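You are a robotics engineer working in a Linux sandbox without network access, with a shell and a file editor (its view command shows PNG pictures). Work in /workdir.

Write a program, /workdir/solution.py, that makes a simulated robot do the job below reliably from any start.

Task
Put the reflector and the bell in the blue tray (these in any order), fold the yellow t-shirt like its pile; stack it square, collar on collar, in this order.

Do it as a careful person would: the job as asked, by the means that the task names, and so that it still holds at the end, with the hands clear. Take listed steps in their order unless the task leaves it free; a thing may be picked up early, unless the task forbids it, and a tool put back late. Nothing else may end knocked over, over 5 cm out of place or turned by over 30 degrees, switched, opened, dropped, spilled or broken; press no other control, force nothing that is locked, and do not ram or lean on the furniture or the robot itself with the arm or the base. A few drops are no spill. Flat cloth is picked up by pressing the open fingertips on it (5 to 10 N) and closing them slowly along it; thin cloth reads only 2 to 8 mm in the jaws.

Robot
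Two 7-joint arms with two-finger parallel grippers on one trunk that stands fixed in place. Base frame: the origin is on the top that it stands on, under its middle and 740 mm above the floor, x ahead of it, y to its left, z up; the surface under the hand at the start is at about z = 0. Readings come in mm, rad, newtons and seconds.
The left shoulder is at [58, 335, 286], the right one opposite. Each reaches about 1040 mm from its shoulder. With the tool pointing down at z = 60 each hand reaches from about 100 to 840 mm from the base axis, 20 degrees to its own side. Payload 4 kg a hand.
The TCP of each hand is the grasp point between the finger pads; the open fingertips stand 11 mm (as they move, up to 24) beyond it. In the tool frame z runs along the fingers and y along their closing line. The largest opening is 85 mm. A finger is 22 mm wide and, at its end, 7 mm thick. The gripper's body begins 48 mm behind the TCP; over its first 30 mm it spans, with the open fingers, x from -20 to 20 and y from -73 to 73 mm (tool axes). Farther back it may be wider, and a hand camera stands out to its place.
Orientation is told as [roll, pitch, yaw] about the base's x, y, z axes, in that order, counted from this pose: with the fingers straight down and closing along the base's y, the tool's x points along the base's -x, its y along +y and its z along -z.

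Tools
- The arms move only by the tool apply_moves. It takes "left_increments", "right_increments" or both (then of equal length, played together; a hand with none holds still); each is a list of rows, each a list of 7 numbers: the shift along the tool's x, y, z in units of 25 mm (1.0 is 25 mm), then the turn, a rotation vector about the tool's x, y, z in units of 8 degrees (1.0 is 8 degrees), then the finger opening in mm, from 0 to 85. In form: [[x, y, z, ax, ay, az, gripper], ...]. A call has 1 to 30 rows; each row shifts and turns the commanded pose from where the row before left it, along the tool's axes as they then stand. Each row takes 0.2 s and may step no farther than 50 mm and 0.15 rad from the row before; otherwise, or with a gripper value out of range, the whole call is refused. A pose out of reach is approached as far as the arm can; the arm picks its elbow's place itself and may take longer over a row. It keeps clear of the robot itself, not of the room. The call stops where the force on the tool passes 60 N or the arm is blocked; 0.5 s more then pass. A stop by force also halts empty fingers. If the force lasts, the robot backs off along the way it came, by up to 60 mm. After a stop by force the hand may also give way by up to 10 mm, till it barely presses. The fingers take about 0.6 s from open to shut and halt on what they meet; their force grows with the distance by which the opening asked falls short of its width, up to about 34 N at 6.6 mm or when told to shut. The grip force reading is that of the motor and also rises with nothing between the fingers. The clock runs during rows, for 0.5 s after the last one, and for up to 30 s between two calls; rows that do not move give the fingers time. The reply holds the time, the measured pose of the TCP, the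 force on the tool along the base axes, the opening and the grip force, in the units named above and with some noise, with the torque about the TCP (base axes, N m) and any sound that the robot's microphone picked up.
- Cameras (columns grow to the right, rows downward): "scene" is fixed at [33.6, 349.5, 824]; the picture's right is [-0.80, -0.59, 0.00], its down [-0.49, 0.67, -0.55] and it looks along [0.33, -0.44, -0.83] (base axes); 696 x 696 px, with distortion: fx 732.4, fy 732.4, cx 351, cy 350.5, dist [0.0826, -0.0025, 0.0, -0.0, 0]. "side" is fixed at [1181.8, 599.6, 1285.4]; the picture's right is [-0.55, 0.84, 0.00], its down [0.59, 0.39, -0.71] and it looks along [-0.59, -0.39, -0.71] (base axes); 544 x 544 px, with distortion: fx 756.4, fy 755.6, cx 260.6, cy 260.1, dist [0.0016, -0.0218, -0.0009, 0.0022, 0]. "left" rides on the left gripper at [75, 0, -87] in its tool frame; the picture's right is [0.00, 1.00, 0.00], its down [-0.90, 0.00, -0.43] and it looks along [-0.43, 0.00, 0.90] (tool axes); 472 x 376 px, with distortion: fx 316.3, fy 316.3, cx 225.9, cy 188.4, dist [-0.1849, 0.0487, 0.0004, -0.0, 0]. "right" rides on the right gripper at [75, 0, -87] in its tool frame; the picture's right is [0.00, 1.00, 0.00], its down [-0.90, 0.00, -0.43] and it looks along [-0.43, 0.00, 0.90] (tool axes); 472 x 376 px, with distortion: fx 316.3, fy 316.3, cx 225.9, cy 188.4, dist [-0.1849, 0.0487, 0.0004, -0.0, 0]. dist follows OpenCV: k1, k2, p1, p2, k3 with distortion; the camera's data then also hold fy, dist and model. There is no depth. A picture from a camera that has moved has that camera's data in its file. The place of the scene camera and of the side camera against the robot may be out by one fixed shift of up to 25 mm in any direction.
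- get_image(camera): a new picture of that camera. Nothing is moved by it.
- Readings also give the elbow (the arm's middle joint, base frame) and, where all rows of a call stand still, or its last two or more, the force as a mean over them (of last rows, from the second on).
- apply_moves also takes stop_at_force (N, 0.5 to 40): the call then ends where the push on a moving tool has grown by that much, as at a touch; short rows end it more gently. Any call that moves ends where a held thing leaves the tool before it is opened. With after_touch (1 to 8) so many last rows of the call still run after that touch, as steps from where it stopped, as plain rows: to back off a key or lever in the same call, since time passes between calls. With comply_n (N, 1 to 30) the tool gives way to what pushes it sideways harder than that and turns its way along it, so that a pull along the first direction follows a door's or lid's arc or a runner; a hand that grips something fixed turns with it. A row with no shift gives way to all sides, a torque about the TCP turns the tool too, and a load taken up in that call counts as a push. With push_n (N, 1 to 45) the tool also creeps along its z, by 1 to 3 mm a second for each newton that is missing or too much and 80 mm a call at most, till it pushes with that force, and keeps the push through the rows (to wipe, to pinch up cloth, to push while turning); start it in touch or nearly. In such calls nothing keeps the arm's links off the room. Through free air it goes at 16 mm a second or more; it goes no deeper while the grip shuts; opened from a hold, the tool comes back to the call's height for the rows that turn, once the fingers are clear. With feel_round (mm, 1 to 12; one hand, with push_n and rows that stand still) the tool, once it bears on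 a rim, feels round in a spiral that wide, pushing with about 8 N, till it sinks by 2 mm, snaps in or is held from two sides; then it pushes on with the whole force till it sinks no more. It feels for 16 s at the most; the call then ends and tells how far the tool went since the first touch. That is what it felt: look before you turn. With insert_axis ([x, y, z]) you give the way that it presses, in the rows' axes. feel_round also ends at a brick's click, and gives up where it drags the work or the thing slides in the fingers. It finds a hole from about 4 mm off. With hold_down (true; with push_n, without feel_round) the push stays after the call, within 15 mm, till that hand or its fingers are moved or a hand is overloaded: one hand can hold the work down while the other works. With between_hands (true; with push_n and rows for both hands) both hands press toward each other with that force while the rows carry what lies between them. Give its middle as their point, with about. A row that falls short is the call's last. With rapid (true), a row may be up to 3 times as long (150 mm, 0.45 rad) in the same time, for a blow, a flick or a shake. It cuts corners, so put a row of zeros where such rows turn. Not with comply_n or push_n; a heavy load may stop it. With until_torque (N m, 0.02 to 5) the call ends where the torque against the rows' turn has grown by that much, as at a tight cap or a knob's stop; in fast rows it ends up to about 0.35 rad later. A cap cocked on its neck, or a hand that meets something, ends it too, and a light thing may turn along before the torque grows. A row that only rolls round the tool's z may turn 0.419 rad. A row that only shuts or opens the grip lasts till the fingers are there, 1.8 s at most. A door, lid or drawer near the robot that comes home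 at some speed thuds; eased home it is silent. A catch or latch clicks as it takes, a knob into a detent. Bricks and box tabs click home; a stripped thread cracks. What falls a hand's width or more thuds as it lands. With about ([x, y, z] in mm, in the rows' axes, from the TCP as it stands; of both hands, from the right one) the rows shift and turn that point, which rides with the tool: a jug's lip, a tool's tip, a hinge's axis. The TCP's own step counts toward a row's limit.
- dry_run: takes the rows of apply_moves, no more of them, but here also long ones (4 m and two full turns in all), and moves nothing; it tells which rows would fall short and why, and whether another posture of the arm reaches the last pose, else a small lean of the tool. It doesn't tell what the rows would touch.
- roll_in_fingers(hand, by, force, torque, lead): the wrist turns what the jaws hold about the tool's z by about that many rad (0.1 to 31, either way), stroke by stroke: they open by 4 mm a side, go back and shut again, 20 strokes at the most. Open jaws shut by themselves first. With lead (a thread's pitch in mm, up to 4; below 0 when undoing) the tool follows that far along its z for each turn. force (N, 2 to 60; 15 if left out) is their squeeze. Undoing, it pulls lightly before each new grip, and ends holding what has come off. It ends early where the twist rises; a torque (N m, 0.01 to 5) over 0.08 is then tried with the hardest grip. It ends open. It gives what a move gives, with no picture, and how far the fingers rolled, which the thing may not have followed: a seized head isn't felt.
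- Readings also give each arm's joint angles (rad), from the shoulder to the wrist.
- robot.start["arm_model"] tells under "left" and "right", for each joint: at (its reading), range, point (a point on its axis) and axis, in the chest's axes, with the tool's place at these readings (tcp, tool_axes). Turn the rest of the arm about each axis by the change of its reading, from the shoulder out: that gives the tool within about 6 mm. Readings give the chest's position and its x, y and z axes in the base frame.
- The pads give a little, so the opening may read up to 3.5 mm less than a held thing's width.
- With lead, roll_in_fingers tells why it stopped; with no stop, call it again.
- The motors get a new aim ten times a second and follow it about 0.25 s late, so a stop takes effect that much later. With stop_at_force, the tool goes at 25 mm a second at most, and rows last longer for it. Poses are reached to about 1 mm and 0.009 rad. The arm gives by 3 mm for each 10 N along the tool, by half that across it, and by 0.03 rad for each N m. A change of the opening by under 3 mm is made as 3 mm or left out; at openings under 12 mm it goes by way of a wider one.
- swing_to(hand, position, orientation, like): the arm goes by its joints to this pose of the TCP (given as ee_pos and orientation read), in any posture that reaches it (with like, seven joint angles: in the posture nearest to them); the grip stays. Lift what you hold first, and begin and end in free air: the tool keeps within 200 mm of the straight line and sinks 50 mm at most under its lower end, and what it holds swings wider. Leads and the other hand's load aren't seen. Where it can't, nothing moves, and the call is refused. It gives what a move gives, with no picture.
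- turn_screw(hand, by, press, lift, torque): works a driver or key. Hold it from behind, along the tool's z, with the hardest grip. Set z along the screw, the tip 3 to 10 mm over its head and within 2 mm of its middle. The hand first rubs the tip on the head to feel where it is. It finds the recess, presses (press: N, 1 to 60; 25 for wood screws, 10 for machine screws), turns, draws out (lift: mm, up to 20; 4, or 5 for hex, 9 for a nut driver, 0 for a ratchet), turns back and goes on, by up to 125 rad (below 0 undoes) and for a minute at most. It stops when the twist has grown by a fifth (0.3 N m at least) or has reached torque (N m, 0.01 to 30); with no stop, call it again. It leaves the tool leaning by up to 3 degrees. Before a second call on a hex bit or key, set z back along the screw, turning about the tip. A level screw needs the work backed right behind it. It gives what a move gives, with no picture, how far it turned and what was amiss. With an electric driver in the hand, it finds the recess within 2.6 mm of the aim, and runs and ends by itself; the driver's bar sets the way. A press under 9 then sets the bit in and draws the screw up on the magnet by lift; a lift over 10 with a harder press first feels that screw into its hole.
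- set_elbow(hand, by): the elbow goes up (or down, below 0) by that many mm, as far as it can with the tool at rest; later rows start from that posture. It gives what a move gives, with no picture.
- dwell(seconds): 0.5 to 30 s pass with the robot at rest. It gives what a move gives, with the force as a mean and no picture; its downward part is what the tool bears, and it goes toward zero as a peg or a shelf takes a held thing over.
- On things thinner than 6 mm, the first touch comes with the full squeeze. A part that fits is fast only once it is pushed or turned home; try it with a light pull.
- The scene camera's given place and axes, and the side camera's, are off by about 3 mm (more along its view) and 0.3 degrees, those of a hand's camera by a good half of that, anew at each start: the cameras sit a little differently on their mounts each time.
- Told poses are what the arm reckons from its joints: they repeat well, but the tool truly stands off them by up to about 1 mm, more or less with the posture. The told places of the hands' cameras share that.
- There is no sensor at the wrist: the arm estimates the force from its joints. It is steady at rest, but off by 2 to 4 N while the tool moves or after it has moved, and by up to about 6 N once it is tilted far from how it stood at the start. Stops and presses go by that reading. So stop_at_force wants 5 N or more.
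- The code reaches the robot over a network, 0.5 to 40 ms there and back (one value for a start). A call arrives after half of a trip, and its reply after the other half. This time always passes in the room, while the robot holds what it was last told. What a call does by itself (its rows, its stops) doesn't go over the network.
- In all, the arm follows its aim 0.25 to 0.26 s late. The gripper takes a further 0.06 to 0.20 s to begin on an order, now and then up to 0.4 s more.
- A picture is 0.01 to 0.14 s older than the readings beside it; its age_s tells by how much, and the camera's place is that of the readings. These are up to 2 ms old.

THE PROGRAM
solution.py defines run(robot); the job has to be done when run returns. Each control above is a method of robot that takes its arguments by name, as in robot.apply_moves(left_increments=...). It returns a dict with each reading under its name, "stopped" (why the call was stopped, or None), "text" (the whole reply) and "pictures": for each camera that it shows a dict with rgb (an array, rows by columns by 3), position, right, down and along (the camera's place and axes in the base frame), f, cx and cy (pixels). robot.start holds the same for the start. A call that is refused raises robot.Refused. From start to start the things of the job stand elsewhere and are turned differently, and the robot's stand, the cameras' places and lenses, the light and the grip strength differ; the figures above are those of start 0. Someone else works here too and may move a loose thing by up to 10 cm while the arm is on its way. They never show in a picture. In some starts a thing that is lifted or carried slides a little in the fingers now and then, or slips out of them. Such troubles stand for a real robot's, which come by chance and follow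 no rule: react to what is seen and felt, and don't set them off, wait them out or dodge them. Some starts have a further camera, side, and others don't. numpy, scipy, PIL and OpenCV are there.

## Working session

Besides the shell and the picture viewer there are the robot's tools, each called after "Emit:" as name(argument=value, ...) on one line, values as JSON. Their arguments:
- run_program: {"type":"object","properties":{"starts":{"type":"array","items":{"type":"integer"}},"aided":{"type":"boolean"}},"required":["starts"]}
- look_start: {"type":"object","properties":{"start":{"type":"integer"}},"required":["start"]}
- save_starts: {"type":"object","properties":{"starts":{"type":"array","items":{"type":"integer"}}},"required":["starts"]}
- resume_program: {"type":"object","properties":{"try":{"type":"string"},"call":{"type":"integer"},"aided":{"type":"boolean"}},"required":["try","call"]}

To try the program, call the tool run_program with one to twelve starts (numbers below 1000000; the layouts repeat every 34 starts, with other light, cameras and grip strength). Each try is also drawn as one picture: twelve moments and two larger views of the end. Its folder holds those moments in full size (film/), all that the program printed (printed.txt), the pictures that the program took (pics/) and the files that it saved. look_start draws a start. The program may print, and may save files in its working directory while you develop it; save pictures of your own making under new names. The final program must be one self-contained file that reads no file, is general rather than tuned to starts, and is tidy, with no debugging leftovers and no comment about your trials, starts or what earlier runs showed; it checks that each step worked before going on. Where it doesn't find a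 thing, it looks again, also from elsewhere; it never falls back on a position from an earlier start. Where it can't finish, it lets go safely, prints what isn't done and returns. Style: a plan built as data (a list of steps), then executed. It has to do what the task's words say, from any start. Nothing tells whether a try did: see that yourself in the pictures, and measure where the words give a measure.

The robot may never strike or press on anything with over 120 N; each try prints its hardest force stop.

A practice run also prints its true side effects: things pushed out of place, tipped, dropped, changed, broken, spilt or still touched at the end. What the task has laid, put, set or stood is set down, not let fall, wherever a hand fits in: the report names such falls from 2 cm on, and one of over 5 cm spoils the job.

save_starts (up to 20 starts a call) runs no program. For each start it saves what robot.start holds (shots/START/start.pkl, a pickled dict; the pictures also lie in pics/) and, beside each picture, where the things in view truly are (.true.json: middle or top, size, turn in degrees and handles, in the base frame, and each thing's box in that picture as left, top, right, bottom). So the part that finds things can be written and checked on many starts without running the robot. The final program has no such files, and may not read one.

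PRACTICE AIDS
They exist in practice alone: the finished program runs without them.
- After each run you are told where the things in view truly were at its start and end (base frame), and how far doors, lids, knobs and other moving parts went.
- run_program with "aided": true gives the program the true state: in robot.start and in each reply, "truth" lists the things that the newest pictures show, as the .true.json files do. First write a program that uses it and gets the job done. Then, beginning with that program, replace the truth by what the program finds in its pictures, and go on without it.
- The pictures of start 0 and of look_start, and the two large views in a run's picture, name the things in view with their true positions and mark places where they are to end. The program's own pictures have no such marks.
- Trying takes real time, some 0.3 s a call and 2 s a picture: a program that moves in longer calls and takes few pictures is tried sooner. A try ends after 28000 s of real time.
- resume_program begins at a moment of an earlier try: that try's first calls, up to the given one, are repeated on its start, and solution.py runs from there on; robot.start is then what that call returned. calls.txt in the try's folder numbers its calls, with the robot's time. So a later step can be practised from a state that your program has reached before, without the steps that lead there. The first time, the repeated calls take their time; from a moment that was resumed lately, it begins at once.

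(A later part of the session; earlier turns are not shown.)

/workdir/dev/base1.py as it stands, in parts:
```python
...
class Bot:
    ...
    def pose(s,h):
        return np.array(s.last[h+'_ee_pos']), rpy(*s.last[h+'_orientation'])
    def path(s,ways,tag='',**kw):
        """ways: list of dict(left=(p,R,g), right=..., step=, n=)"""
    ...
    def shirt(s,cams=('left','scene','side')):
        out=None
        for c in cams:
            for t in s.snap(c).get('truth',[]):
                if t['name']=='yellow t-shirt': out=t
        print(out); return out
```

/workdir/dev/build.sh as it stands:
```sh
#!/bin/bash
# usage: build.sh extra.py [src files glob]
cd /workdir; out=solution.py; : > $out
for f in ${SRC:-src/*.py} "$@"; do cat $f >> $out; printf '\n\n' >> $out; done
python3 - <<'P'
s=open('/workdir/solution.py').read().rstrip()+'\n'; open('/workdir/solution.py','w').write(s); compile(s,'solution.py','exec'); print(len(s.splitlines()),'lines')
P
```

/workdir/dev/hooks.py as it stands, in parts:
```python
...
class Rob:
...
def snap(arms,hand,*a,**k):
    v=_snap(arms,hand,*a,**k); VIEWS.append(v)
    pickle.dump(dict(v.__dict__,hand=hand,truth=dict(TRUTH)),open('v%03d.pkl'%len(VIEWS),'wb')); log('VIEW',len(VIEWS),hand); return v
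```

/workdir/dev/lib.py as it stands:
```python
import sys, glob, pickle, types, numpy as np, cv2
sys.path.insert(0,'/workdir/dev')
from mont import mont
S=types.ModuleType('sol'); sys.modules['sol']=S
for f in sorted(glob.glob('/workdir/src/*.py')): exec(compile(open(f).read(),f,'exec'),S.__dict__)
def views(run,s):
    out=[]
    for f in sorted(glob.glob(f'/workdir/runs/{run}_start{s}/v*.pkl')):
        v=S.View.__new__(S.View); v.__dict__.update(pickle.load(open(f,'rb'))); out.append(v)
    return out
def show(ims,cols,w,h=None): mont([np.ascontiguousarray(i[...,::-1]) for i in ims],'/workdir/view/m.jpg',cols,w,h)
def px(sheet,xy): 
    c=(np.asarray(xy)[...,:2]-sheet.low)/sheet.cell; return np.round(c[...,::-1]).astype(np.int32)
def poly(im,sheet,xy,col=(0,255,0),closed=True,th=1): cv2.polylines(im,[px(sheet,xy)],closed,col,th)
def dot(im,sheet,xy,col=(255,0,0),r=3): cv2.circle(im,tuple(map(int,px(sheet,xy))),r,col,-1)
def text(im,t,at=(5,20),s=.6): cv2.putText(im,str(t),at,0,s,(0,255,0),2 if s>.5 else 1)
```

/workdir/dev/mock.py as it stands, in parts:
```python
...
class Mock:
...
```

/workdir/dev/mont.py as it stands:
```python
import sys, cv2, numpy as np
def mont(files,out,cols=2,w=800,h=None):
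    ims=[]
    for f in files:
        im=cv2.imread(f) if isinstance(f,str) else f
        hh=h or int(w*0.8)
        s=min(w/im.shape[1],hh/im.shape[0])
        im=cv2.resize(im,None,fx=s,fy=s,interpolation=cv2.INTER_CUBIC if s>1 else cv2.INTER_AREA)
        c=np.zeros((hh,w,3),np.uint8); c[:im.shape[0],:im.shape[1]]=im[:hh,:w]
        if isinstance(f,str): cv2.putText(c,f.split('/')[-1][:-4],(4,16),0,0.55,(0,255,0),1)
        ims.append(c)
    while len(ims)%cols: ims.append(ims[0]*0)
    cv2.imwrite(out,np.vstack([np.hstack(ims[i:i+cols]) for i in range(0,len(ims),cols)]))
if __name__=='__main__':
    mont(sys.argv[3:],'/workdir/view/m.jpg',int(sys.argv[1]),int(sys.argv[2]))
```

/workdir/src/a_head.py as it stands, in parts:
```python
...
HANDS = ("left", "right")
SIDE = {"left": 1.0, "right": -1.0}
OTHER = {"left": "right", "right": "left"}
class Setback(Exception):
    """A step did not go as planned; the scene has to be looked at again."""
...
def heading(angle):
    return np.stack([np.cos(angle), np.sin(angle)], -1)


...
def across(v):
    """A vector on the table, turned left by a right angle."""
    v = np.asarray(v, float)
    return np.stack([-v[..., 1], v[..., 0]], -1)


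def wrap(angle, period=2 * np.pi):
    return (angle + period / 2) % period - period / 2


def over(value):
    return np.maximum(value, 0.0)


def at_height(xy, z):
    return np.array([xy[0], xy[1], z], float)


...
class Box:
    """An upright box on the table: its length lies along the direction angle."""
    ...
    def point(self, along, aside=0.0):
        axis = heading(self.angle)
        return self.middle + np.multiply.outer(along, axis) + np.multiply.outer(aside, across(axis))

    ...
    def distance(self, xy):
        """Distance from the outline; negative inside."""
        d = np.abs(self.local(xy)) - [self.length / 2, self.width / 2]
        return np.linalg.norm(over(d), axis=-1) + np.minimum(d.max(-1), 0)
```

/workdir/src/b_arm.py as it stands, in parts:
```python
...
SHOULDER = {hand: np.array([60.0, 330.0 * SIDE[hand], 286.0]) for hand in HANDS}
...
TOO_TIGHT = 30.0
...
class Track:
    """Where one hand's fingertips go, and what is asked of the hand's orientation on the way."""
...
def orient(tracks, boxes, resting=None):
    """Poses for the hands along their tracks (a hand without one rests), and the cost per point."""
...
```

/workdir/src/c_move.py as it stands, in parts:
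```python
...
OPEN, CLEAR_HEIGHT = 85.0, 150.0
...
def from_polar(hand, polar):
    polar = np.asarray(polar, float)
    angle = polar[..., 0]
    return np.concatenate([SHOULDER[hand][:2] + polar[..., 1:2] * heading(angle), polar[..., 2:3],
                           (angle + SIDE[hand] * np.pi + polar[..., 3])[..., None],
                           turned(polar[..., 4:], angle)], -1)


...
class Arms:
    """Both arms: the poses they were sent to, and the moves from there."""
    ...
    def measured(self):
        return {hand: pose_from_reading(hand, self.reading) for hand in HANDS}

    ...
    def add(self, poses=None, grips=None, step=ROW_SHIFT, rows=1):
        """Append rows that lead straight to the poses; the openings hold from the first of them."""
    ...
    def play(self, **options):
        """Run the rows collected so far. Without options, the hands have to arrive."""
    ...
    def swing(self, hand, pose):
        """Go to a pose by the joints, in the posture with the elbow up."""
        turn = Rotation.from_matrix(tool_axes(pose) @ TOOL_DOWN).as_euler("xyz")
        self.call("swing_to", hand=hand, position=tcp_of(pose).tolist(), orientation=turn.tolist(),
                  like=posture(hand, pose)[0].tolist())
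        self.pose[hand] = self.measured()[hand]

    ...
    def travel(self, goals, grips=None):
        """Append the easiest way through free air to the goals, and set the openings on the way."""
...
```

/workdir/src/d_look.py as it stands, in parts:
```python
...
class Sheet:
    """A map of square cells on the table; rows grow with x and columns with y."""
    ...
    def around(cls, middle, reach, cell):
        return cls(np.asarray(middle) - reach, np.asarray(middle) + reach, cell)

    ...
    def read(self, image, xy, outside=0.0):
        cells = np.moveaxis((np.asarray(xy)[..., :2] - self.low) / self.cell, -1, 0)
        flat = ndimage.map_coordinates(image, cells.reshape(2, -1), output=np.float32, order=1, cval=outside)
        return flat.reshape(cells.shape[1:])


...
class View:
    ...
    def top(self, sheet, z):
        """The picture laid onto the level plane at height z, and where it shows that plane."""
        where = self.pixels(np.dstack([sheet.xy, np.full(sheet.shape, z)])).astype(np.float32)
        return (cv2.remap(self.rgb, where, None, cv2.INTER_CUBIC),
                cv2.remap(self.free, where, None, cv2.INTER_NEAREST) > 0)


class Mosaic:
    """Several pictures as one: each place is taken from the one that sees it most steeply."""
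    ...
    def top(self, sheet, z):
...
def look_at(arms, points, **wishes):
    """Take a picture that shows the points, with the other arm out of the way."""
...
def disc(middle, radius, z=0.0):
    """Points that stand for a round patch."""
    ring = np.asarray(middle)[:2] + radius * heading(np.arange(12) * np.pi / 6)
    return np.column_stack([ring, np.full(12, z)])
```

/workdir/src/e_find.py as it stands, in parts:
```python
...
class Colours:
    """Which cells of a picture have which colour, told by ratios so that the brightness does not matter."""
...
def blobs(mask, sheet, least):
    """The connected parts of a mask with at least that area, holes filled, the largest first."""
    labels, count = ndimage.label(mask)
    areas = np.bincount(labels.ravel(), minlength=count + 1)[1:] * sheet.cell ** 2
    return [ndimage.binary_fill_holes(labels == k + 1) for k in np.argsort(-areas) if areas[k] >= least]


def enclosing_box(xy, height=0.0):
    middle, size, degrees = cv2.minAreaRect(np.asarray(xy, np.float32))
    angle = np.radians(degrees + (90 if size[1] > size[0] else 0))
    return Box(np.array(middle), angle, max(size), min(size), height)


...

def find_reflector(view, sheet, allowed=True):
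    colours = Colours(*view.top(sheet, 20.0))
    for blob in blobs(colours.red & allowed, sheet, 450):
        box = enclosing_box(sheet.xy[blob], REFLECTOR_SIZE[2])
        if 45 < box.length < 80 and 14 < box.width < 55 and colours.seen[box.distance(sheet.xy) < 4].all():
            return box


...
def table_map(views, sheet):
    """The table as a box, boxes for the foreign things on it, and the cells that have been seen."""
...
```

```bash
cd /workdir; cat > src/f_scene.py <<'E'
# ---------------------------------------------------------------- the scene and the small things

FINDERS = {"tray": (find_tray, 120.0), "pile": (find_pile, 165.0),
           "reflector": (find_reflector, 70.0), "bell": (find_bell, 70.0)}
# The overview: for each picture the hands' (bearing outward in degrees, radius, lean outward in degrees).
OVERVIEW = [{"left": (50, 400, 10), "right": (50, 400, 10)}, {"left": (0, 430, 20), "right": (0, 430, 20)},
            {"left": (-45, 450, 0)}]
CARRY_HEIGHT, TRAY_FLOOR, TRAY_SLOTS = 50.0, 4.0, (38.0, -38.0)


def raised(pose, height):
    return pose + [0, 0, height, 0, 0, 0]


def resting_on(pose):
    """The pose raised by as much as a leaning fingertip's edge lies below its middle."""
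    return raised(pose, 7 * np.sin(np.linalg.norm(pose[4:])))


class Scene:
    """The arms and all that has been seen on the table."""

    def __init__(self, robot):
        self.arms = Arms(robot)
        self.sheet = Sheet((-250, -1150), (1050, 1150), 3.5)
        self.views, self.fixed, self.things = [], [], {}
        self.table = self.seen = self.shirt = self.frame = None
        self.tried = []

    def note(self, name, box):
        self.things[name] = box
        self.arms.boxes = self.fixed + [box for name, box in self.things.items() if name in ("tray", "pile")]

    def map_table(self):
        self.table, self.fixed, self.seen = table_map(self.views, self.sheet)
        rear = -np.sign(across(heading(self.table.angle))[0]) * (self.table.width / 2 + 500)
        self.fixed.append(Box(self.table.point(0.0, rear), self.table.angle, 4000.0, 1000.0, 2000.0))

    def spot(self, name, views, sheet):
        allowed = self.table.distance(sheet.xy) < (-22 if name == "bell" else 10)
        return next(filter(None, (FINDERS[name][0](view, sheet, allowed) for view in views)), None)

    def places_to_search(self, near):
        """Patches that cover the table within reach: first those not seen yet, then those near a place."""
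        places = self.sheet.xy[::70, ::70].reshape(-1, 2)
        reach = np.min([np.linalg.norm(places - SHOULDER[hand][:2], axis=1) for hand in HANDS], 0)
        places = places[(self.table.distance(places) < 60) & (places[:, 0] > 100) & (reach < 850)]
        if near is not None:
            return places[np.argsort(np.linalg.norm(places - near, axis=1))]
        return places[np.argsort(self.sheet.read(cv2.blur(self.seen.astype(np.float32), (70, 70)), places))]

    def locate(self, name, hands=HANDS):
        """Measure a thing from close by; search the table if it is not where it was last seen."""
        radius, guess = FINDERS[name][1], self.things.get(name)
        places, views = iter(self.places_to_search(guess and guess.middle)), []
        for _ in range(16):
            if guess is None:
                place = next(places, None)
                if place is None:
                    break
                self.views.append(look_at(self.arms, disc(place, 230), avoid=views))
                self.map_table()
                guess = self.spot(name, self.views[-1:], self.sheet)
                continue
            views.append(look_at(self.arms, disc(guess.middle, radius), hands=hands, avoid=views))
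            box = self.spot(name, views[-1:], Sheet.around(guess.middle, radius + 130, 1.5))
            if box and np.linalg.norm(box.middle - guess.middle) < 30:
                self.note(name, box)
                return box
            guess = box
        raise Setback(f"the {name} was not found")


def survey(scene):
    """Bring the arms into their working posture and get an overview of the table."""
    arms = scene.arms
    for hand in sorted(HANDS, key=lambda hand: -SIDE[hand] * arms.pose[hand][1]):
        arms.swing(hand, from_polar(hand, [0, 400, 330, 0, 0, 0]))
    scene.views = []
    for stands in OVERVIEW:
        arms.travel({hand: from_polar(hand, [SIDE[hand] * np.radians(angle), radius, 450, 0, np.radians(lean), 0])
                     for hand, (angle, radius, lean) in stands.items()}, dict.fromkeys(HANDS, OPEN))
        arms.add()
        arms.play()
        scene.views += [snap(arms, hand) for hand in stands]
    scene.map_table()
    for name in FINDERS:
        box = scene.spot(name, [Mosaic(scene.views), *scene.views], scene.sheet)
        if box:
            scene.note(name, box)
    scene.locate("pile")
    scene.shirt = spot_shirt(scene, Mosaic(scene.views))


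def spot_shirt(scene, view):
    """The box round the largest yellow cloth beside the pile."""
    xy = scene.sheet.xy
    loose = (scene.things["pile"].distance(xy) > 25) & (scene.table.distance(xy) < 30)
    parts = blobs(Colours(*view.top(scene.sheet, 20.0)).yellow & loose, scene.sheet, 9000)
    return enclosing_box(xy[parts[0]], 110.0) if parts else None


def finger_room(middle, closing, opening, boxes):
    """The least distance from the two opened fingers to the boxes."""
    frame = Box(np.asarray(middle)[:2], closing, 0, 0)
    aside, along = np.meshgrid([-11, 0, 11], np.outer([1, -1], opening / 2 + np.array([0, 14])))
    return min((box.distance(frame.point(along, aside)).min() for box in boxes), default=np.inf)


def plan_pick(scene, name):
    """The hand, its opening and its poses (take, lift, carry, set down) for putting a thing in the tray."""
    thing, tray = scene.things[name], scene.things["tray"]
    others = [box for other, box in scene.things.items() if other != name]
    slot = max((tray.point(along) for along in TRAY_SLOTS),
               key=lambda slot: min([box.distance(slot) for box in others if box is not tray] + [60]))
    grips = ([(90, thing.width), (0, thing.length)] if name == "reflector"
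             else [(degrees, thing.width) for degrees in (90, 70, 110, 50, 130)])
    points = np.array([at_height(thing.middle, 3), at_height(thing.middle, CARRY_HEIGHT),
                       at_height(slot, CARRY_HEIGHT), at_height(slot, 3 + TRAY_FLOOR)])
    options = []
    for (rank, (degrees, width)), hand, flip in itertools.product(enumerate(grips), HANDS, (False, True)):
        closing, opening = thing.angle + np.radians(degrees), min(width + 28, OPEN)
        turn = wrap(tray.angle + np.pi / 2 - closing, np.pi)
        turn -= flip * np.sign(turn) * np.pi
        track = Track(points, [True] * 4, closing, 400, [0, 0, turn, turn], rigid=True)
        poses, cost = orient({hand: track}, scene.fixed + [scene.things["pile"]])
        cost += rank + abs(turn) + over(6 - finger_room(thing.middle, closing, opening, others)) * 3
        options.append((cost, hand, opening, width, np.array([resting_on(pose) for pose in poses[hand]])))
    cost, *choice = min(options, key=lambda option: option[0])
    if cost > 3 * TOO_TIGHT:
        raise Setback(f"the {name} is out of reach")
    return choice


def lower(arms, hand, pose, force):
    """Go down to a pose or until something is touched; tells how far above the pose the hand ended."""
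    arms.add({hand: pose})
    arms.play(stop_at_force=force)
    return arms.pose[hand][2] - pose[2]


def in_tray(scene, name):
    thing = scene.things.get(name)
    return thing is not None and scene.things["tray"].distance(thing.middle) < -15


def put_in_tray(scene, name):
    arms = scene.arms
    scene.locate("tray")
    scene.locate(name)
    if in_tray(scene, name):
        return
    hand, opening, width, (take, lift, carry, put) = plan_pick(scene, name)
    above = raised(take, 85)
    arms.travel({hand: above, OTHER[hand]: arms.aside(OTHER[hand], [above, take, carry])}, {hand: OPEN})
    arms.add(grips={hand: OPEN})
    arms.play()
    now = scene.spot(name, [snap(arms, hand)], Sheet.around(take[:2], 150, 1.5))
    if now and np.linalg.norm(now.middle - scene.things[name].middle) > 10:
        scene.note(name, now)
        raise Setback(f"the {name} has moved")
    arms.add({hand: lift}, {hand: opening})
    arms.play()
    if lower(arms, hand, take, 10) > 6:
        raise Setback(f"the fingers came down on something beside the {name}")
    arms.add(grips={hand: 0.0})
    arms.add(grips={hand: 0.0})
    arms.play()
    held = arms.width(hand)
    if abs(held - width) > 12:
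        raise Setback(f"the {name} is not in the fingers")
    arms.add({hand: lift}, step=25)
    arms.add({hand: carry}, step=30)
    arms.play()
    if abs(arms.width(hand) - held) > 8:
        raise Setback(f"the {name} slipped out")
    if lower(arms, hand, raised(put, -4), 7) > 26:
        arms.add({hand: carry})
        arms.add({hand: lift}, step=30)
        arms.play()
        lower(arms, hand, raised(take, -4), 7)
        raise Setback(f"the way into the tray was not free for the {name}")
    scene.note(name, Box(put[:2], 0.0, *BELL_SIZE))
    arms.add(grips={hand: min(held + 14, OPEN)}, rows=2)
    arms.add({hand: raised(put, 80)}, step=25)
    arms.play()
    scene.locate("tray")
    scene.locate(name)
    if not in_tray(scene, name):
        raise Setback(f"the {name} is not in the tray")


def let_go(arms):
    """Set down whatever the hands hold, right where they are, and lift them clear."""
    arms.pose = arms.measured()
    holding = [hand for hand in HANDS if arms.grip[hand] < 1 and arms.width(hand) > 1]
    if holding:
        arms.add({hand: raised(arms.pose[hand], min(60 - arms.pose[hand][2], 0)) for hand in holding}, step=25)
        arms.play(stop_at_force=8)
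        for hand in holding:
            lower(arms, hand, resting_on(raised(arms.pose[hand], 4 - arms.pose[hand][2])), 7)
    arms.add(grips={hand: min(arms.width(hand) + 24, OPEN) for hand in HANDS if arms.grip[hand] < 30}, rows=2)
    arms.add({hand: raised(arms.pose[hand], over(110 - arms.pose[hand][2])) for hand in HANDS}, step=25)
    arms.play()
E
cat > dev/x3.py <<'E'
def run(robot):
    robot=Rob(robot); scene=Scene(robot)
    survey(scene)
    pickle.dump({k:v and v.__dict__ for k,v in dict(scene.things,table=scene.table,shirt=scene.shirt).items()},open('geo.pkl','wb'))
    for name in ('reflector','bell'):
        for k in range(4):
            try: put_in_tray(scene,name); break
            except Setback as e:
                print('SETBACK',e); let_go(scene.arms)
    if scene.shirt: look_at(scene.arms,disc(scene.shirt.middle,170),nearest=400)
E
dev/build.sh dev/hooks.py dev/x3.py; python3 - <<'E'
import sys; sys.path.insert(0,'/workdir/dev')
from lib import *
import time
for s in [0, 2, 3, 4, 6, 7, 11, 12, 17, 18, 20, 25]:
    V=views('009',s)
    import mock
    sc=S.Scene(mock.Mock(s,S)); sc.views=V[:6]; sc.map_table(); t=time.time()
    for n in S.FINDERS: sc.note(n,sc.spot(n,[S.Mosaic(sc.views),*sc.views],sc.sheet))
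    o=''
    for n in ('reflector','bell'):
        h,op,w,p=S.plan_pick(sc,n); o+=' %s %s %s'%(h,round(op),np.round(np.degrees(p[[0,3],3:])).astype(int).tolist())
    print(s,o,len(sc.fixed),np.round(S.spot_shirt(sc,S.Mosaic(sc.views)).middle),'%.1f'%(time.time()-t))
E
```

```text
978 lines
0  left 63 [[185, 0, 0], [254, 0, 0]] left 71 [[165, 0, 0], [254, 0, 0]] 2 [283. 183.] 2.6
2  left 60 [[180, -7, 0], [180, -7, 0]] left 71 [[60, -4, -6], [0, -7, 0]] 1 [259. 105.] 2.0
3  right 85 [[-180, -15, 0], [-180, -15, 0]] right 71 [[-190, -15, 3], [-180, -15, 0]] 1 [ 260. -235.] 2.3
4  left 60 [[45, 0, 0], [0, 0, 0]] left 71 [[190, 0, 0], [180, 0, 0]] 1 [355. 153.] 1.5
6  right 65 [[-166, -22, -5], [-180, -22, 0]] right 71 [[-220, -6, 5], [-180, -7, 0]] 1 [ 298. -373.] 1.5
7  left 85 [[67, -6, -14], [80, -3, -15]] left 71 [[140, 0, 0], [80, 0, 0]] 2 [393. 198.] 1.5
11  right 85 [[-117, 0, 0], [-56, 0, 0]] right 71 [[-245, 10, -20], [-236, 12, -19]] 1 [ 467. -275.] 2.2
12  right 85 [[-198, -7, 2], [-180, -7, 0]] right 71 [[-270, 0, 7], [-180, -7, 0]] 1 [ 283. -358.] 1.7
17  left 58 [[191, 0, 0], [180, 0, 0]] left 71 [[125, 0, 0], [180, 0, 0]] 2 [342. 257.] 2.1
18  left 48 [[72, 0, 0], [0, 0, 0]] left 71 [[185, 0, 0], [180, 0, 0]] 2 [294. 224.] 1.9
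20  left 84 [[180, 0, 0], [180, 0, 0]] left 71 [[185, 0, 0], [180, 0, 0]] 1 [281. 178.] 1.5
25  left 62 [[63, 0, 0], [0, 0, 0]] left 71 [[120, 0, 0], [180, 0, 0]] 2 [414. 203.] 2.1
```

```bash
cd /workdir; python3 - <<'E'
s=open('src/f_scene.py').read()
s=s.replace("""    others = [box for other, box in scene.things.items() if other != name]
""","""    heap = [scene.shirt] if scene.shirt else []
    others = [box for other, box in scene.things.items() if other != name] + heap
""")
s=s.replace("scene.fixed + [scene.things[\"pile\"]])\n        cost += rank + abs(turn)","scene.fixed + heap + [scene.things[\"pile\"]])\n        cost += over(width - 45) / 5 + rank + abs(turn)")
s=s.replace("abs(turn) + over(6 - finger_room(thing.middle, closing, opening, others)) * 3\n","abs(turn)\n        cost += 3 * over(6 - finger_room(thing.middle, closing, opening, others))\n")
open('src/f_scene.py','w').write(s)
E
dev/build.sh dev/hooks.py dev/x3.py; python3 dev/mock.py 11 2>&1 | tail -3
```

```text
980 lines
  File "/workdir/solution.py", line 804, in locate
    raise Setback(f"the {name} was not found")
sol.Setback: the pile was not found
```

Emit:
run_program(starts=[39,42,43,47,48,49,53,55,56,57,58,60], aided=true)

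```text
start 39: the program ran to its end; ended at 88 s after 47 calls; force stops 0; side effects: none; picture: runs/010_start39/film.png
truly, at the start (base frame, mm): reflector middle [477.0, -72.0, 12.0], turned 125.0 degrees; club tray top [265.0, -185.0, 4.0], turned 90.0 degrees; bell middle [476.0, -249.0, 18.0], turned 114.0 degrees; yellow t-shirt middle [346.0, 207.0, 32.0], its own corners (two of the hem, then the upper outer ends) [[434.0, 210.0, 2.0], [360.0, 202.0, 2.0], [306.0, 308.0, 1.0], [400.0, 128.0, 1.0]], the middle of its top edge [260.0, 235.0, 2.0], 21% lying open; blue tray middle [265.0, -185.0, 18.0], turned 90.0 degrees
truly, at the end (base frame, mm): reflector middle [226.0, -184.0, 16.0], turned 180.0 degrees; club tray top [265.0, -185.0, 4.0], turned 90.0 degrees; bell middle [297.0, -182.0, 22.0], turned 180.0 degrees; yellow t-shirt middle [346.0, 207.0, 32.0], its own corners (two of the hem, then the upper outer ends) [[434.0, 210.0, 2.0], [360.0, 202.0, 2.0], [306.0, 308.0, 1.0], [400.0, 128.0, 1.0]], the middle of its top edge [260.0, 235.0, 2.0], 21% lying open; clipboard middle [-110.0, 750.0, 9.0], turned 174.0 degrees; folded yellow t-shirt middle [351.0, 493.0, 31.0], turned 110.0 degrees; folded yellow t-shirt middle [349.0, 499.0, 10.0], turned 108.0 degrees

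start 42: the program ran to its end; ended at 92 s after 46 calls; force stops 0; side effects: none; picture: runs/010_start42/film.png
truly, at the start (base frame, mm): reflector middle [236.0, -61.0, 12.0], turned 111.0 degrees; club tray top [341.0, -317.0, 4.0], turned -93.0 degrees; bell middle [432.0, -192.0, 18.0], turned -145.0 degrees; yellow t-shirt middle [395.0, 74.0, 32.0], its own corners (two of the hem, then the upper outer ends) [[480.0, 99.0, 2.0], [410.0, 74.0, 2.0], [331.0, 163.0, 1.0], [467.0, 11.0, 1.0]], the middle of its top edge [305.0, 81.0, 2.0], 21% lying open; blue tray middle [341.0, -317.0, 18.0], turned -93.0 degrees
truly, at the end (base frame, mm): reflector middle [304.0, -315.0, 16.0], turned 176.0 degrees; club tray top [341.0, -317.0, 4.0], turned -93.0 degrees; bell middle [375.0, -318.0, 22.0], turned 180.0 degrees; yellow t-shirt middle [395.0, 74.0, 32.0], its own corners (two of the hem, then the upper outer ends) [[480.0, 99.0, 2.0], [410.0, 74.0, 2.0], [331.0, 163.0, 1.0], [467.0, 11.0, 1.0]], the middle of its top edge [305.0, 81.0, 2.0], 21% lying open; folded yellow t-shirt middle [267.0, 410.0, 31.0], turned 62.0 degrees; folded yellow t-shirt middle [274.0, 412.0, 10.0], turned 60.0 degrees

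start 43: the program ran to its end; ended at 90 s after 47 calls; force stops 0; side effects: none; picture: runs/010_start43/film.png
truly, at the start (base frame, mm): reflector middle [422.0, -267.0, 12.0], turned 2.0 degrees; club tray top [265.0, -235.0, 4.0], turned 90.0 degrees; bell middle [326.0, -420.0, 18.0], turned 28.0 degrees; yellow t-shirt middle [294.0, 82.0, 32.0], its own corners (two of the hem, then the upper outer ends) [[382.0, 88.0, 2.0], [309.0, 78.0, 2.0], [251.0, 182.0, 1.0], [351.0, 5.0, 1.0]], the middle of its top edge [207.0, 107.0, 2.0], 22% lying open; blue tray middle [265.0, -235.0, 18.0], turned 90.0 degrees
truly, at the end (base frame, mm): reflector middle [226.0, -237.0, 16.0], turned 0.0 degrees; club tray top [265.0, -235.0, 4.0], turned 90.0 degrees; bell middle [310.0, -237.0, 22.0], turned -2.0 degrees; yellow t-shirt middle [294.0, 82.0, 32.0], its own corners (two of the hem, then the upper outer ends) [[382.0, 88.0, 2.0], [309.0, 78.0, 2.0], [251.0, 182.0, 1.0], [351.0, 5.0, 1.0]], the middle of its top edge [207.0, 107.0, 2.0], 22% lying open; blue tray middle [265.0, -235.0, 18.0], turned 90.0 degrees

start 47: the program ran to its end; ended at 93 s after 47 calls; force stops 0; side effects: none; picture: runs/010_start47/film.png
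truly, at the start (base frame, mm): reflector middle [309.0, 96.0, 12.0], turned -123.0 degrees; club tray top [215.0, -85.0, 4.0], turned 90.0 degrees; bell middle [368.0, -131.0, 18.0], turned 152.0 degrees; yellow t-shirt middle [359.0, 277.0, 32.0], its own corners (two of the hem, then the upper outer ends) [[444.0, 302.0, 2.0], [374.0, 276.0, 2.0], [296.0, 366.0, 1.0], [431.0, 214.0, 1.0]], the middle of its top edge [269.0, 284.0, 2.0], 21% lying open; blue tray middle [215.0, -85.0, 18.0], turned 90.0 degrees
truly, at the end (base frame, mm): reflector middle [180.0, -84.0, 16.0], turned 0.0 degrees; club tray top [215.0, -85.0, 4.0], turned 90.0 degrees; bell middle [248.0, -84.0, 22.0], turned -179.0 degrees; yellow t-shirt middle [359.0, 277.0, 32.0], its own corners (two of the hem, then the upper outer ends) [[444.0, 302.0, 2.0], [374.0, 276.0, 2.0], [296.0, 366.0, 1.0], [431.0, 214.0, 1.0]], the middle of its top edge [269.0, 284.0, 2.0], 21% lying open; folded yellow t-shirt middle [158.0, 526.0, 31.0], turned 74.0 degrees; folded yellow t-shirt middle [162.0, 534.0, 10.0], turned 72.0 degrees; blue tray middle [215.0, -85.0, 18.0], turned 90.0 degrees

start 48: the program ran to its end; ended at 110 s after 58 calls; force stops 0; side effects: none; picture: runs/010_start48/film.png
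truly, at the start (base frame, mm): reflector middle [413.0, -133.0, 12.0], turned 10.0 degrees; club tray top [315.0, -335.0, 4.0], turned 90.0 degrees; bell middle [407.0, -455.0, 18.0], turned -19.0 degrees; yellow t-shirt middle [456.0, 58.0, 32.0], its own corners (two of the hem, then the upper outer ends) [[535.0, 97.0, 2.0], [471.0, 60.0, 2.0], [378.0, 134.0, 1.0], [537.0, 8.0, 1.0]], the middle of its top edge [366.0, 49.0, 2.0], 21% lying open; blue tray middle [315.0, -335.0, 18.0], turned 90.0 degrees
truly, at the end (base frame, mm): reflector middle [277.0, -333.0, 16.0], turned 0.0 degrees; club tray top [315.0, -335.0, 4.0], turned 90.0 degrees; bell middle [359.0, -332.0, 22.0], turned 16.0 degrees; yellow t-shirt middle [456.0, 58.0, 32.0], its own corners (two of the hem, then the upper outer ends) [[535.0, 97.0, 2.0], [471.0, 60.0, 2.0], [378.0, 134.0, 1.0], [537.0, 8.0, 1.0]], the middle of its top edge [366.0, 49.0, 2.0], 21% lying open; blue tray middle [315.0, -335.0, 18.0], turned 90.0 degrees; folded yellow t-shirt middle [292.0, 375.0, 31.0], turned 104.0 degrees
SETBACK the move ended early: stopped in row 4 (left hand): the held thing left the tool; the commanded pose is now the measured one

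start 49: the program ran to its end; ended at 90 s after 47 calls; force stops 0; side effects: none; picture: runs/010_start49/film.png
truly, at the start (base frame, mm): reflector middle [403.0, -10.0, 12.0], turned 180.0 degrees; club tray top [215.0, -185.0, 4.0], turned 90.0 degrees; bell middle [415.0, -177.0, 18.0], turned -65.0 degrees; yellow t-shirt middle [213.0, 173.0, 32.0], its own corners (two of the hem, then the upper outer ends) [[299.0, 156.0, 2.0], [226.0, 165.0, 2.0], [196.0, 281.0, 1.0], [248.0, 84.0, 1.0]], the middle of its top edge [135.0, 220.0, 2.0], 21% lying open; blue tray middle [215.0, -185.0, 18.0], turned 90.0 degrees
truly, at the end (base frame, mm): reflector middle [175.0, -184.0, 16.0], turned -179.0 degrees; club tray top [215.0, -185.0, 4.0], turned 90.0 degrees; bell middle [260.0, -186.0, 22.0], turned -1.0 degrees; yellow t-shirt middle [213.0, 173.0, 32.0], its own corners (two of the hem, then the upper outer ends) [[299.0, 156.0, 2.0], [226.0, 165.0, 2.0], [196.0, 281.0, 1.0], [248.0, 84.0, 1.0]], the middle of its top edge [135.0, 220.0, 2.0], 21% lying open; folded yellow t-shirt middle [185.0, 547.0, 31.0], turned 61.0 degrees; folded yellow t-shirt middle [192.0, 549.0, 10.0], turned 58.0 degrees

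start 53: the program ran to its end; ended at 105 s after 58 calls; force stops 0; side effects: none; picture: runs/010_start53/film.png
truly, at the start (base frame, mm): reflector middle [440.0, 4.0, 12.0], turned 172.0 degrees; club tray top [333.0, -199.0, 4.0], turned 87.0 degrees; bell middle [480.0, -229.0, 18.0], turned 117.0 degrees; yellow t-shirt middle [300.0, 227.0, 32.0], its own corners (two of the hem, then the upper outer ends) [[387.0, 238.0, 2.0], [315.0, 224.0, 2.0], [251.0, 324.0, 1.0], [361.0, 153.0, 1.0]], the middle of its top edge [212.0, 248.0, 2.0], 21% lying open; blue tray middle [333.0, -199.0, 18.0], turned 87.0 degrees
truly, at the end (base frame, mm): reflector middle [294.0, -197.0, 16.0], turned 176.0 degrees; club tray top [333.0, -199.0, 4.0], turned 87.0 degrees; bell middle [363.0, -202.0, 22.0], turned 178.0 degrees; yellow t-shirt middle [300.0, 227.0, 32.0], its own corners (two of the hem, then the upper outer ends) [[387.0, 238.0, 2.0], [315.0, 224.0, 2.0], [251.0, 324.0, 1.0], [361.0, 153.0, 1.0]], the middle of its top edge [212.0, 248.0, 2.0], 21% lying open
SETBACK the bell is not in the fingers

start 55: the program ran to its end; ended at 91 s after 47 calls; force stops 0; side effects: none; picture: runs/010_start55/film.png
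truly, at the start (base frame, mm): reflector middle [351.0, -92.0, 12.0], turned 105.0 degrees; club tray top [215.0, -185.0, 4.0], turned 90.0 degrees; bell middle [432.0, -230.0, 18.0], turned 26.0 degrees; yellow t-shirt middle [271.0, 105.0, 32.0], its own corners (two of the hem, then the upper outer ends) [[358.0, 90.0, 2.0], [284.0, 97.0, 2.0], [253.0, 212.0, 1.0], [308.0, 17.0, 1.0]], the middle of its top edge [193.0, 150.0, 2.0], 21% lying open; blue tray middle [215.0, -185.0, 18.0], turned 90.0 degrees
truly, at the end (base frame, mm): reflector middle [178.0, -184.0, 16.0], turned -180.0 degrees; club tray top [215.0, -185.0, 4.0], turned 90.0 degrees; bell middle [259.0, -188.0, 22.0], turned -3.0 degrees; yellow t-shirt middle [271.0, 105.0, 32.0], its own corners (two of the hem, then the upper outer ends) [[358.0, 90.0, 2.0], [284.0, 97.0, 2.0], [253.0, 212.0, 1.0], [308.0, 17.0, 1.0]], the middle of its top edge [193.0, 150.0, 2.0], 21% lying open; blue tray middle [215.0, -185.0, 18.0], turned 90.0 degrees; folded yellow t-shirt middle [195.0, 496.0, 31.0], turned 90.0 degrees; folded yellow t-shirt middle [196.0, 505.0, 10.0], turned 88.0 degrees

start 56: the program ran to its end; ended at 95 s after 47 calls; force stops 0; side effects: none; picture: runs/010_start56/film.png
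truly, at the start (base frame, mm): reflector middle [280.0, -264.0, 12.0], turned 57.0 degrees; club tray top [325.0, -130.0, 4.0], turned -96.0 degrees; bell middle [470.0, -128.0, 18.0], turned 7.0 degrees; yellow t-shirt middle [340.0, 267.0, 32.0], its own corners (two of the hem, then the upper outer ends) [[428.0, 266.0, 2.0], [354.0, 262.0, 2.0], [304.0, 370.0, 1.0], [390.0, 185.0, 1.0]], the middle of its top edge [255.0, 299.0, 2.0], 22% lying open; blue tray middle [325.0, -130.0, 18.0], turned -96.0 degrees
truly, at the end (base frame, mm): reflector middle [286.0, -128.0, 16.0], turned -7.0 degrees; club tray top [325.0, -130.0, 4.0], turned -96.0 degrees; bell middle [367.0, -133.0, 22.0], turned -14.0 degrees; yellow t-shirt middle [340.0, 267.0, 32.0], its own corners (two of the hem, then the upper outer ends) [[428.0, 266.0, 2.0], [354.0, 262.0, 2.0], [304.0, 370.0, 1.0], [390.0, 185.0, 1.0]], the middle of its top edge [255.0, 299.0, 2.0], 22% lying open; folded yellow t-shirt middle [287.0, 620.0, 31.0], turned 83.0 degrees; folded yellow t-shirt middle [289.0, 634.0, 10.0], turned 81.0 degrees

start 57: the program ran to its end; ended at 90 s after 46 calls; force stops 0; side effects: none; picture: runs/010_start57/film.png
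truly, at the start (base frame, mm): reflector middle [466.0, -191.0, 12.0], turned 139.0 degrees; club tray top [315.0, -185.0, 4.0], turned 90.0 degrees; bell middle [545.0, -287.0, 18.0], turned 169.0 degrees; yellow t-shirt middle [357.0, 121.0, 32.0], its own corners (two of the hem, then the upper outer ends) [[444.0, 112.0, 2.0], [370.0, 114.0, 2.0], [331.0, 227.0, 1.0], [400.0, 35.0, 1.0]], the middle of its top edge [275.0, 160.0, 2.0], 22% lying open; blue tray middle [315.0, -185.0, 18.0], turned 90.0 degrees
truly, at the end (base frame, mm): reflector middle [277.0, -185.0, 16.0], turned 180.0 degrees; club tray top [315.0, -185.0, 4.0], turned 90.0 degrees; bell middle [348.0, -185.0, 22.0], turned 179.0 degrees; yellow t-shirt middle [357.0, 121.0, 32.0], its own corners (two of the hem, then the upper outer ends) [[444.0, 112.0, 2.0], [370.0, 114.0, 2.0], [331.0, 227.0, 1.0], [400.0, 35.0, 1.0]], the middle of its top edge [275.0, 160.0, 2.0], 22% lying open; blue tray middle [315.0, -185.0, 18.0], turned 90.0 degrees; folded yellow t-shirt middle [315.0, 449.0, 31.0], turned 121.0 degrees; folded yellow t-shirt middle [313.0, 461.0, 10.0], turned 118.0 degrees

start 58: the program ran to its end; ended at 108 s after 59 calls; force stops 0; side effects: none; picture: runs/010_start58/film.png
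truly, at the start (base frame, mm): reflector middle [445.0, -173.0, 12.0], turned -47.0 degrees; club tray top [299.0, -207.0, 4.0], turned -157.0 degrees; bell middle [332.0, -14.0, 18.0], turned 18.0 degrees; yellow t-shirt middle [287.0, 139.0, 32.0], its own corners (two of the hem, then the upper outer ends) [[370.0, 111.0, 2.0], [298.0, 130.0, 2.0], [285.0, 248.0, 1.0], [309.0, 46.0, 1.0]], the middle of its top edge [216.0, 196.0, 2.0], 21% lying open; blue tray middle [299.0, -207.0, 18.0], turned -157.0 degrees; folded yellow t-shirt middle [283.0, 437.0, 31.0], turned 82.0 degrees; folded yellow t-shirt middle [286.0, 451.0, 10.0], turned 80.0 degrees
truly, at the end (base frame, mm): reflector middle [282.0, -172.0, 16.0], turned -67.0 degrees; club tray top [299.0, -207.0, 4.0], turned -157.0 degrees; bell middle [332.0, -14.0, 18.0], turned 18.0 degrees; yellow t-shirt middle [287.0, 139.0, 32.0], its own corners (two of the hem, then the upper outer ends) [[370.0, 111.0, 2.0], [298.0, 130.0, 2.0], [285.0, 248.0, 1.0], [309.0, 46.0, 1.0]], the middle of its top edge [216.0, 196.0, 2.0], 21% lying open; folded yellow t-shirt middle [283.0, 437.0, 31.0], turned 82.0 degrees; folded yellow t-shirt middle [286.0, 451.0, 10.0], turned 80.0 degrees
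SETBACK the bell has moved
SETBACK the bell has moved
SETBACK the bell has moved
SETBACK the bell has moved

start 60: the program ran to its end; ended at 103 s after 48 calls; force stops 0; side effects: none; picture: runs/010_start60/film.png
truly, at the start (base frame, mm): reflector middle [325.0, -129.0, 12.0], turned 116.0 degrees; club tray top [165.0, -135.0, 4.0], turned 90.0 degrees; bell middle [259.0, -271.0, 18.0], turned 70.0 degrees; yellow t-shirt middle [279.0, 207.0, 32.0], its own corners (two of the hem, then the upper outer ends) [[361.0, 238.0, 2.0], [294.0, 207.0, 2.0], [208.0, 290.0, 1.0], [356.0, 150.0, 1.0]], the middle of its top edge [188.0, 206.0, 2.0], 21% lying open; blue tray middle [165.0, -135.0, 18.0], turned 90.0 degrees
truly, at the end (base frame, mm): reflector middle [202.0, -136.0, 16.0], turned 180.0 degrees; club tray top [165.0, -135.0, 4.0], turned 90.0 degrees; bell middle [132.0, -135.0, 22.0], turned 0.0 degrees; yellow t-shirt middle [279.0, 207.0, 32.0], its own corners (two of the hem, then the upper outer ends) [[361.0, 238.0, 2.0], [294.0, 207.0, 2.0], [208.0, 290.0, 1.0], [356.0, 150.0, 1.0]], the middle of its top edge [188.0, 206.0, 2.0], 21% lying open; blue tray middle [165.0, -135.0, 18.0], turned 90.0 degrees
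```

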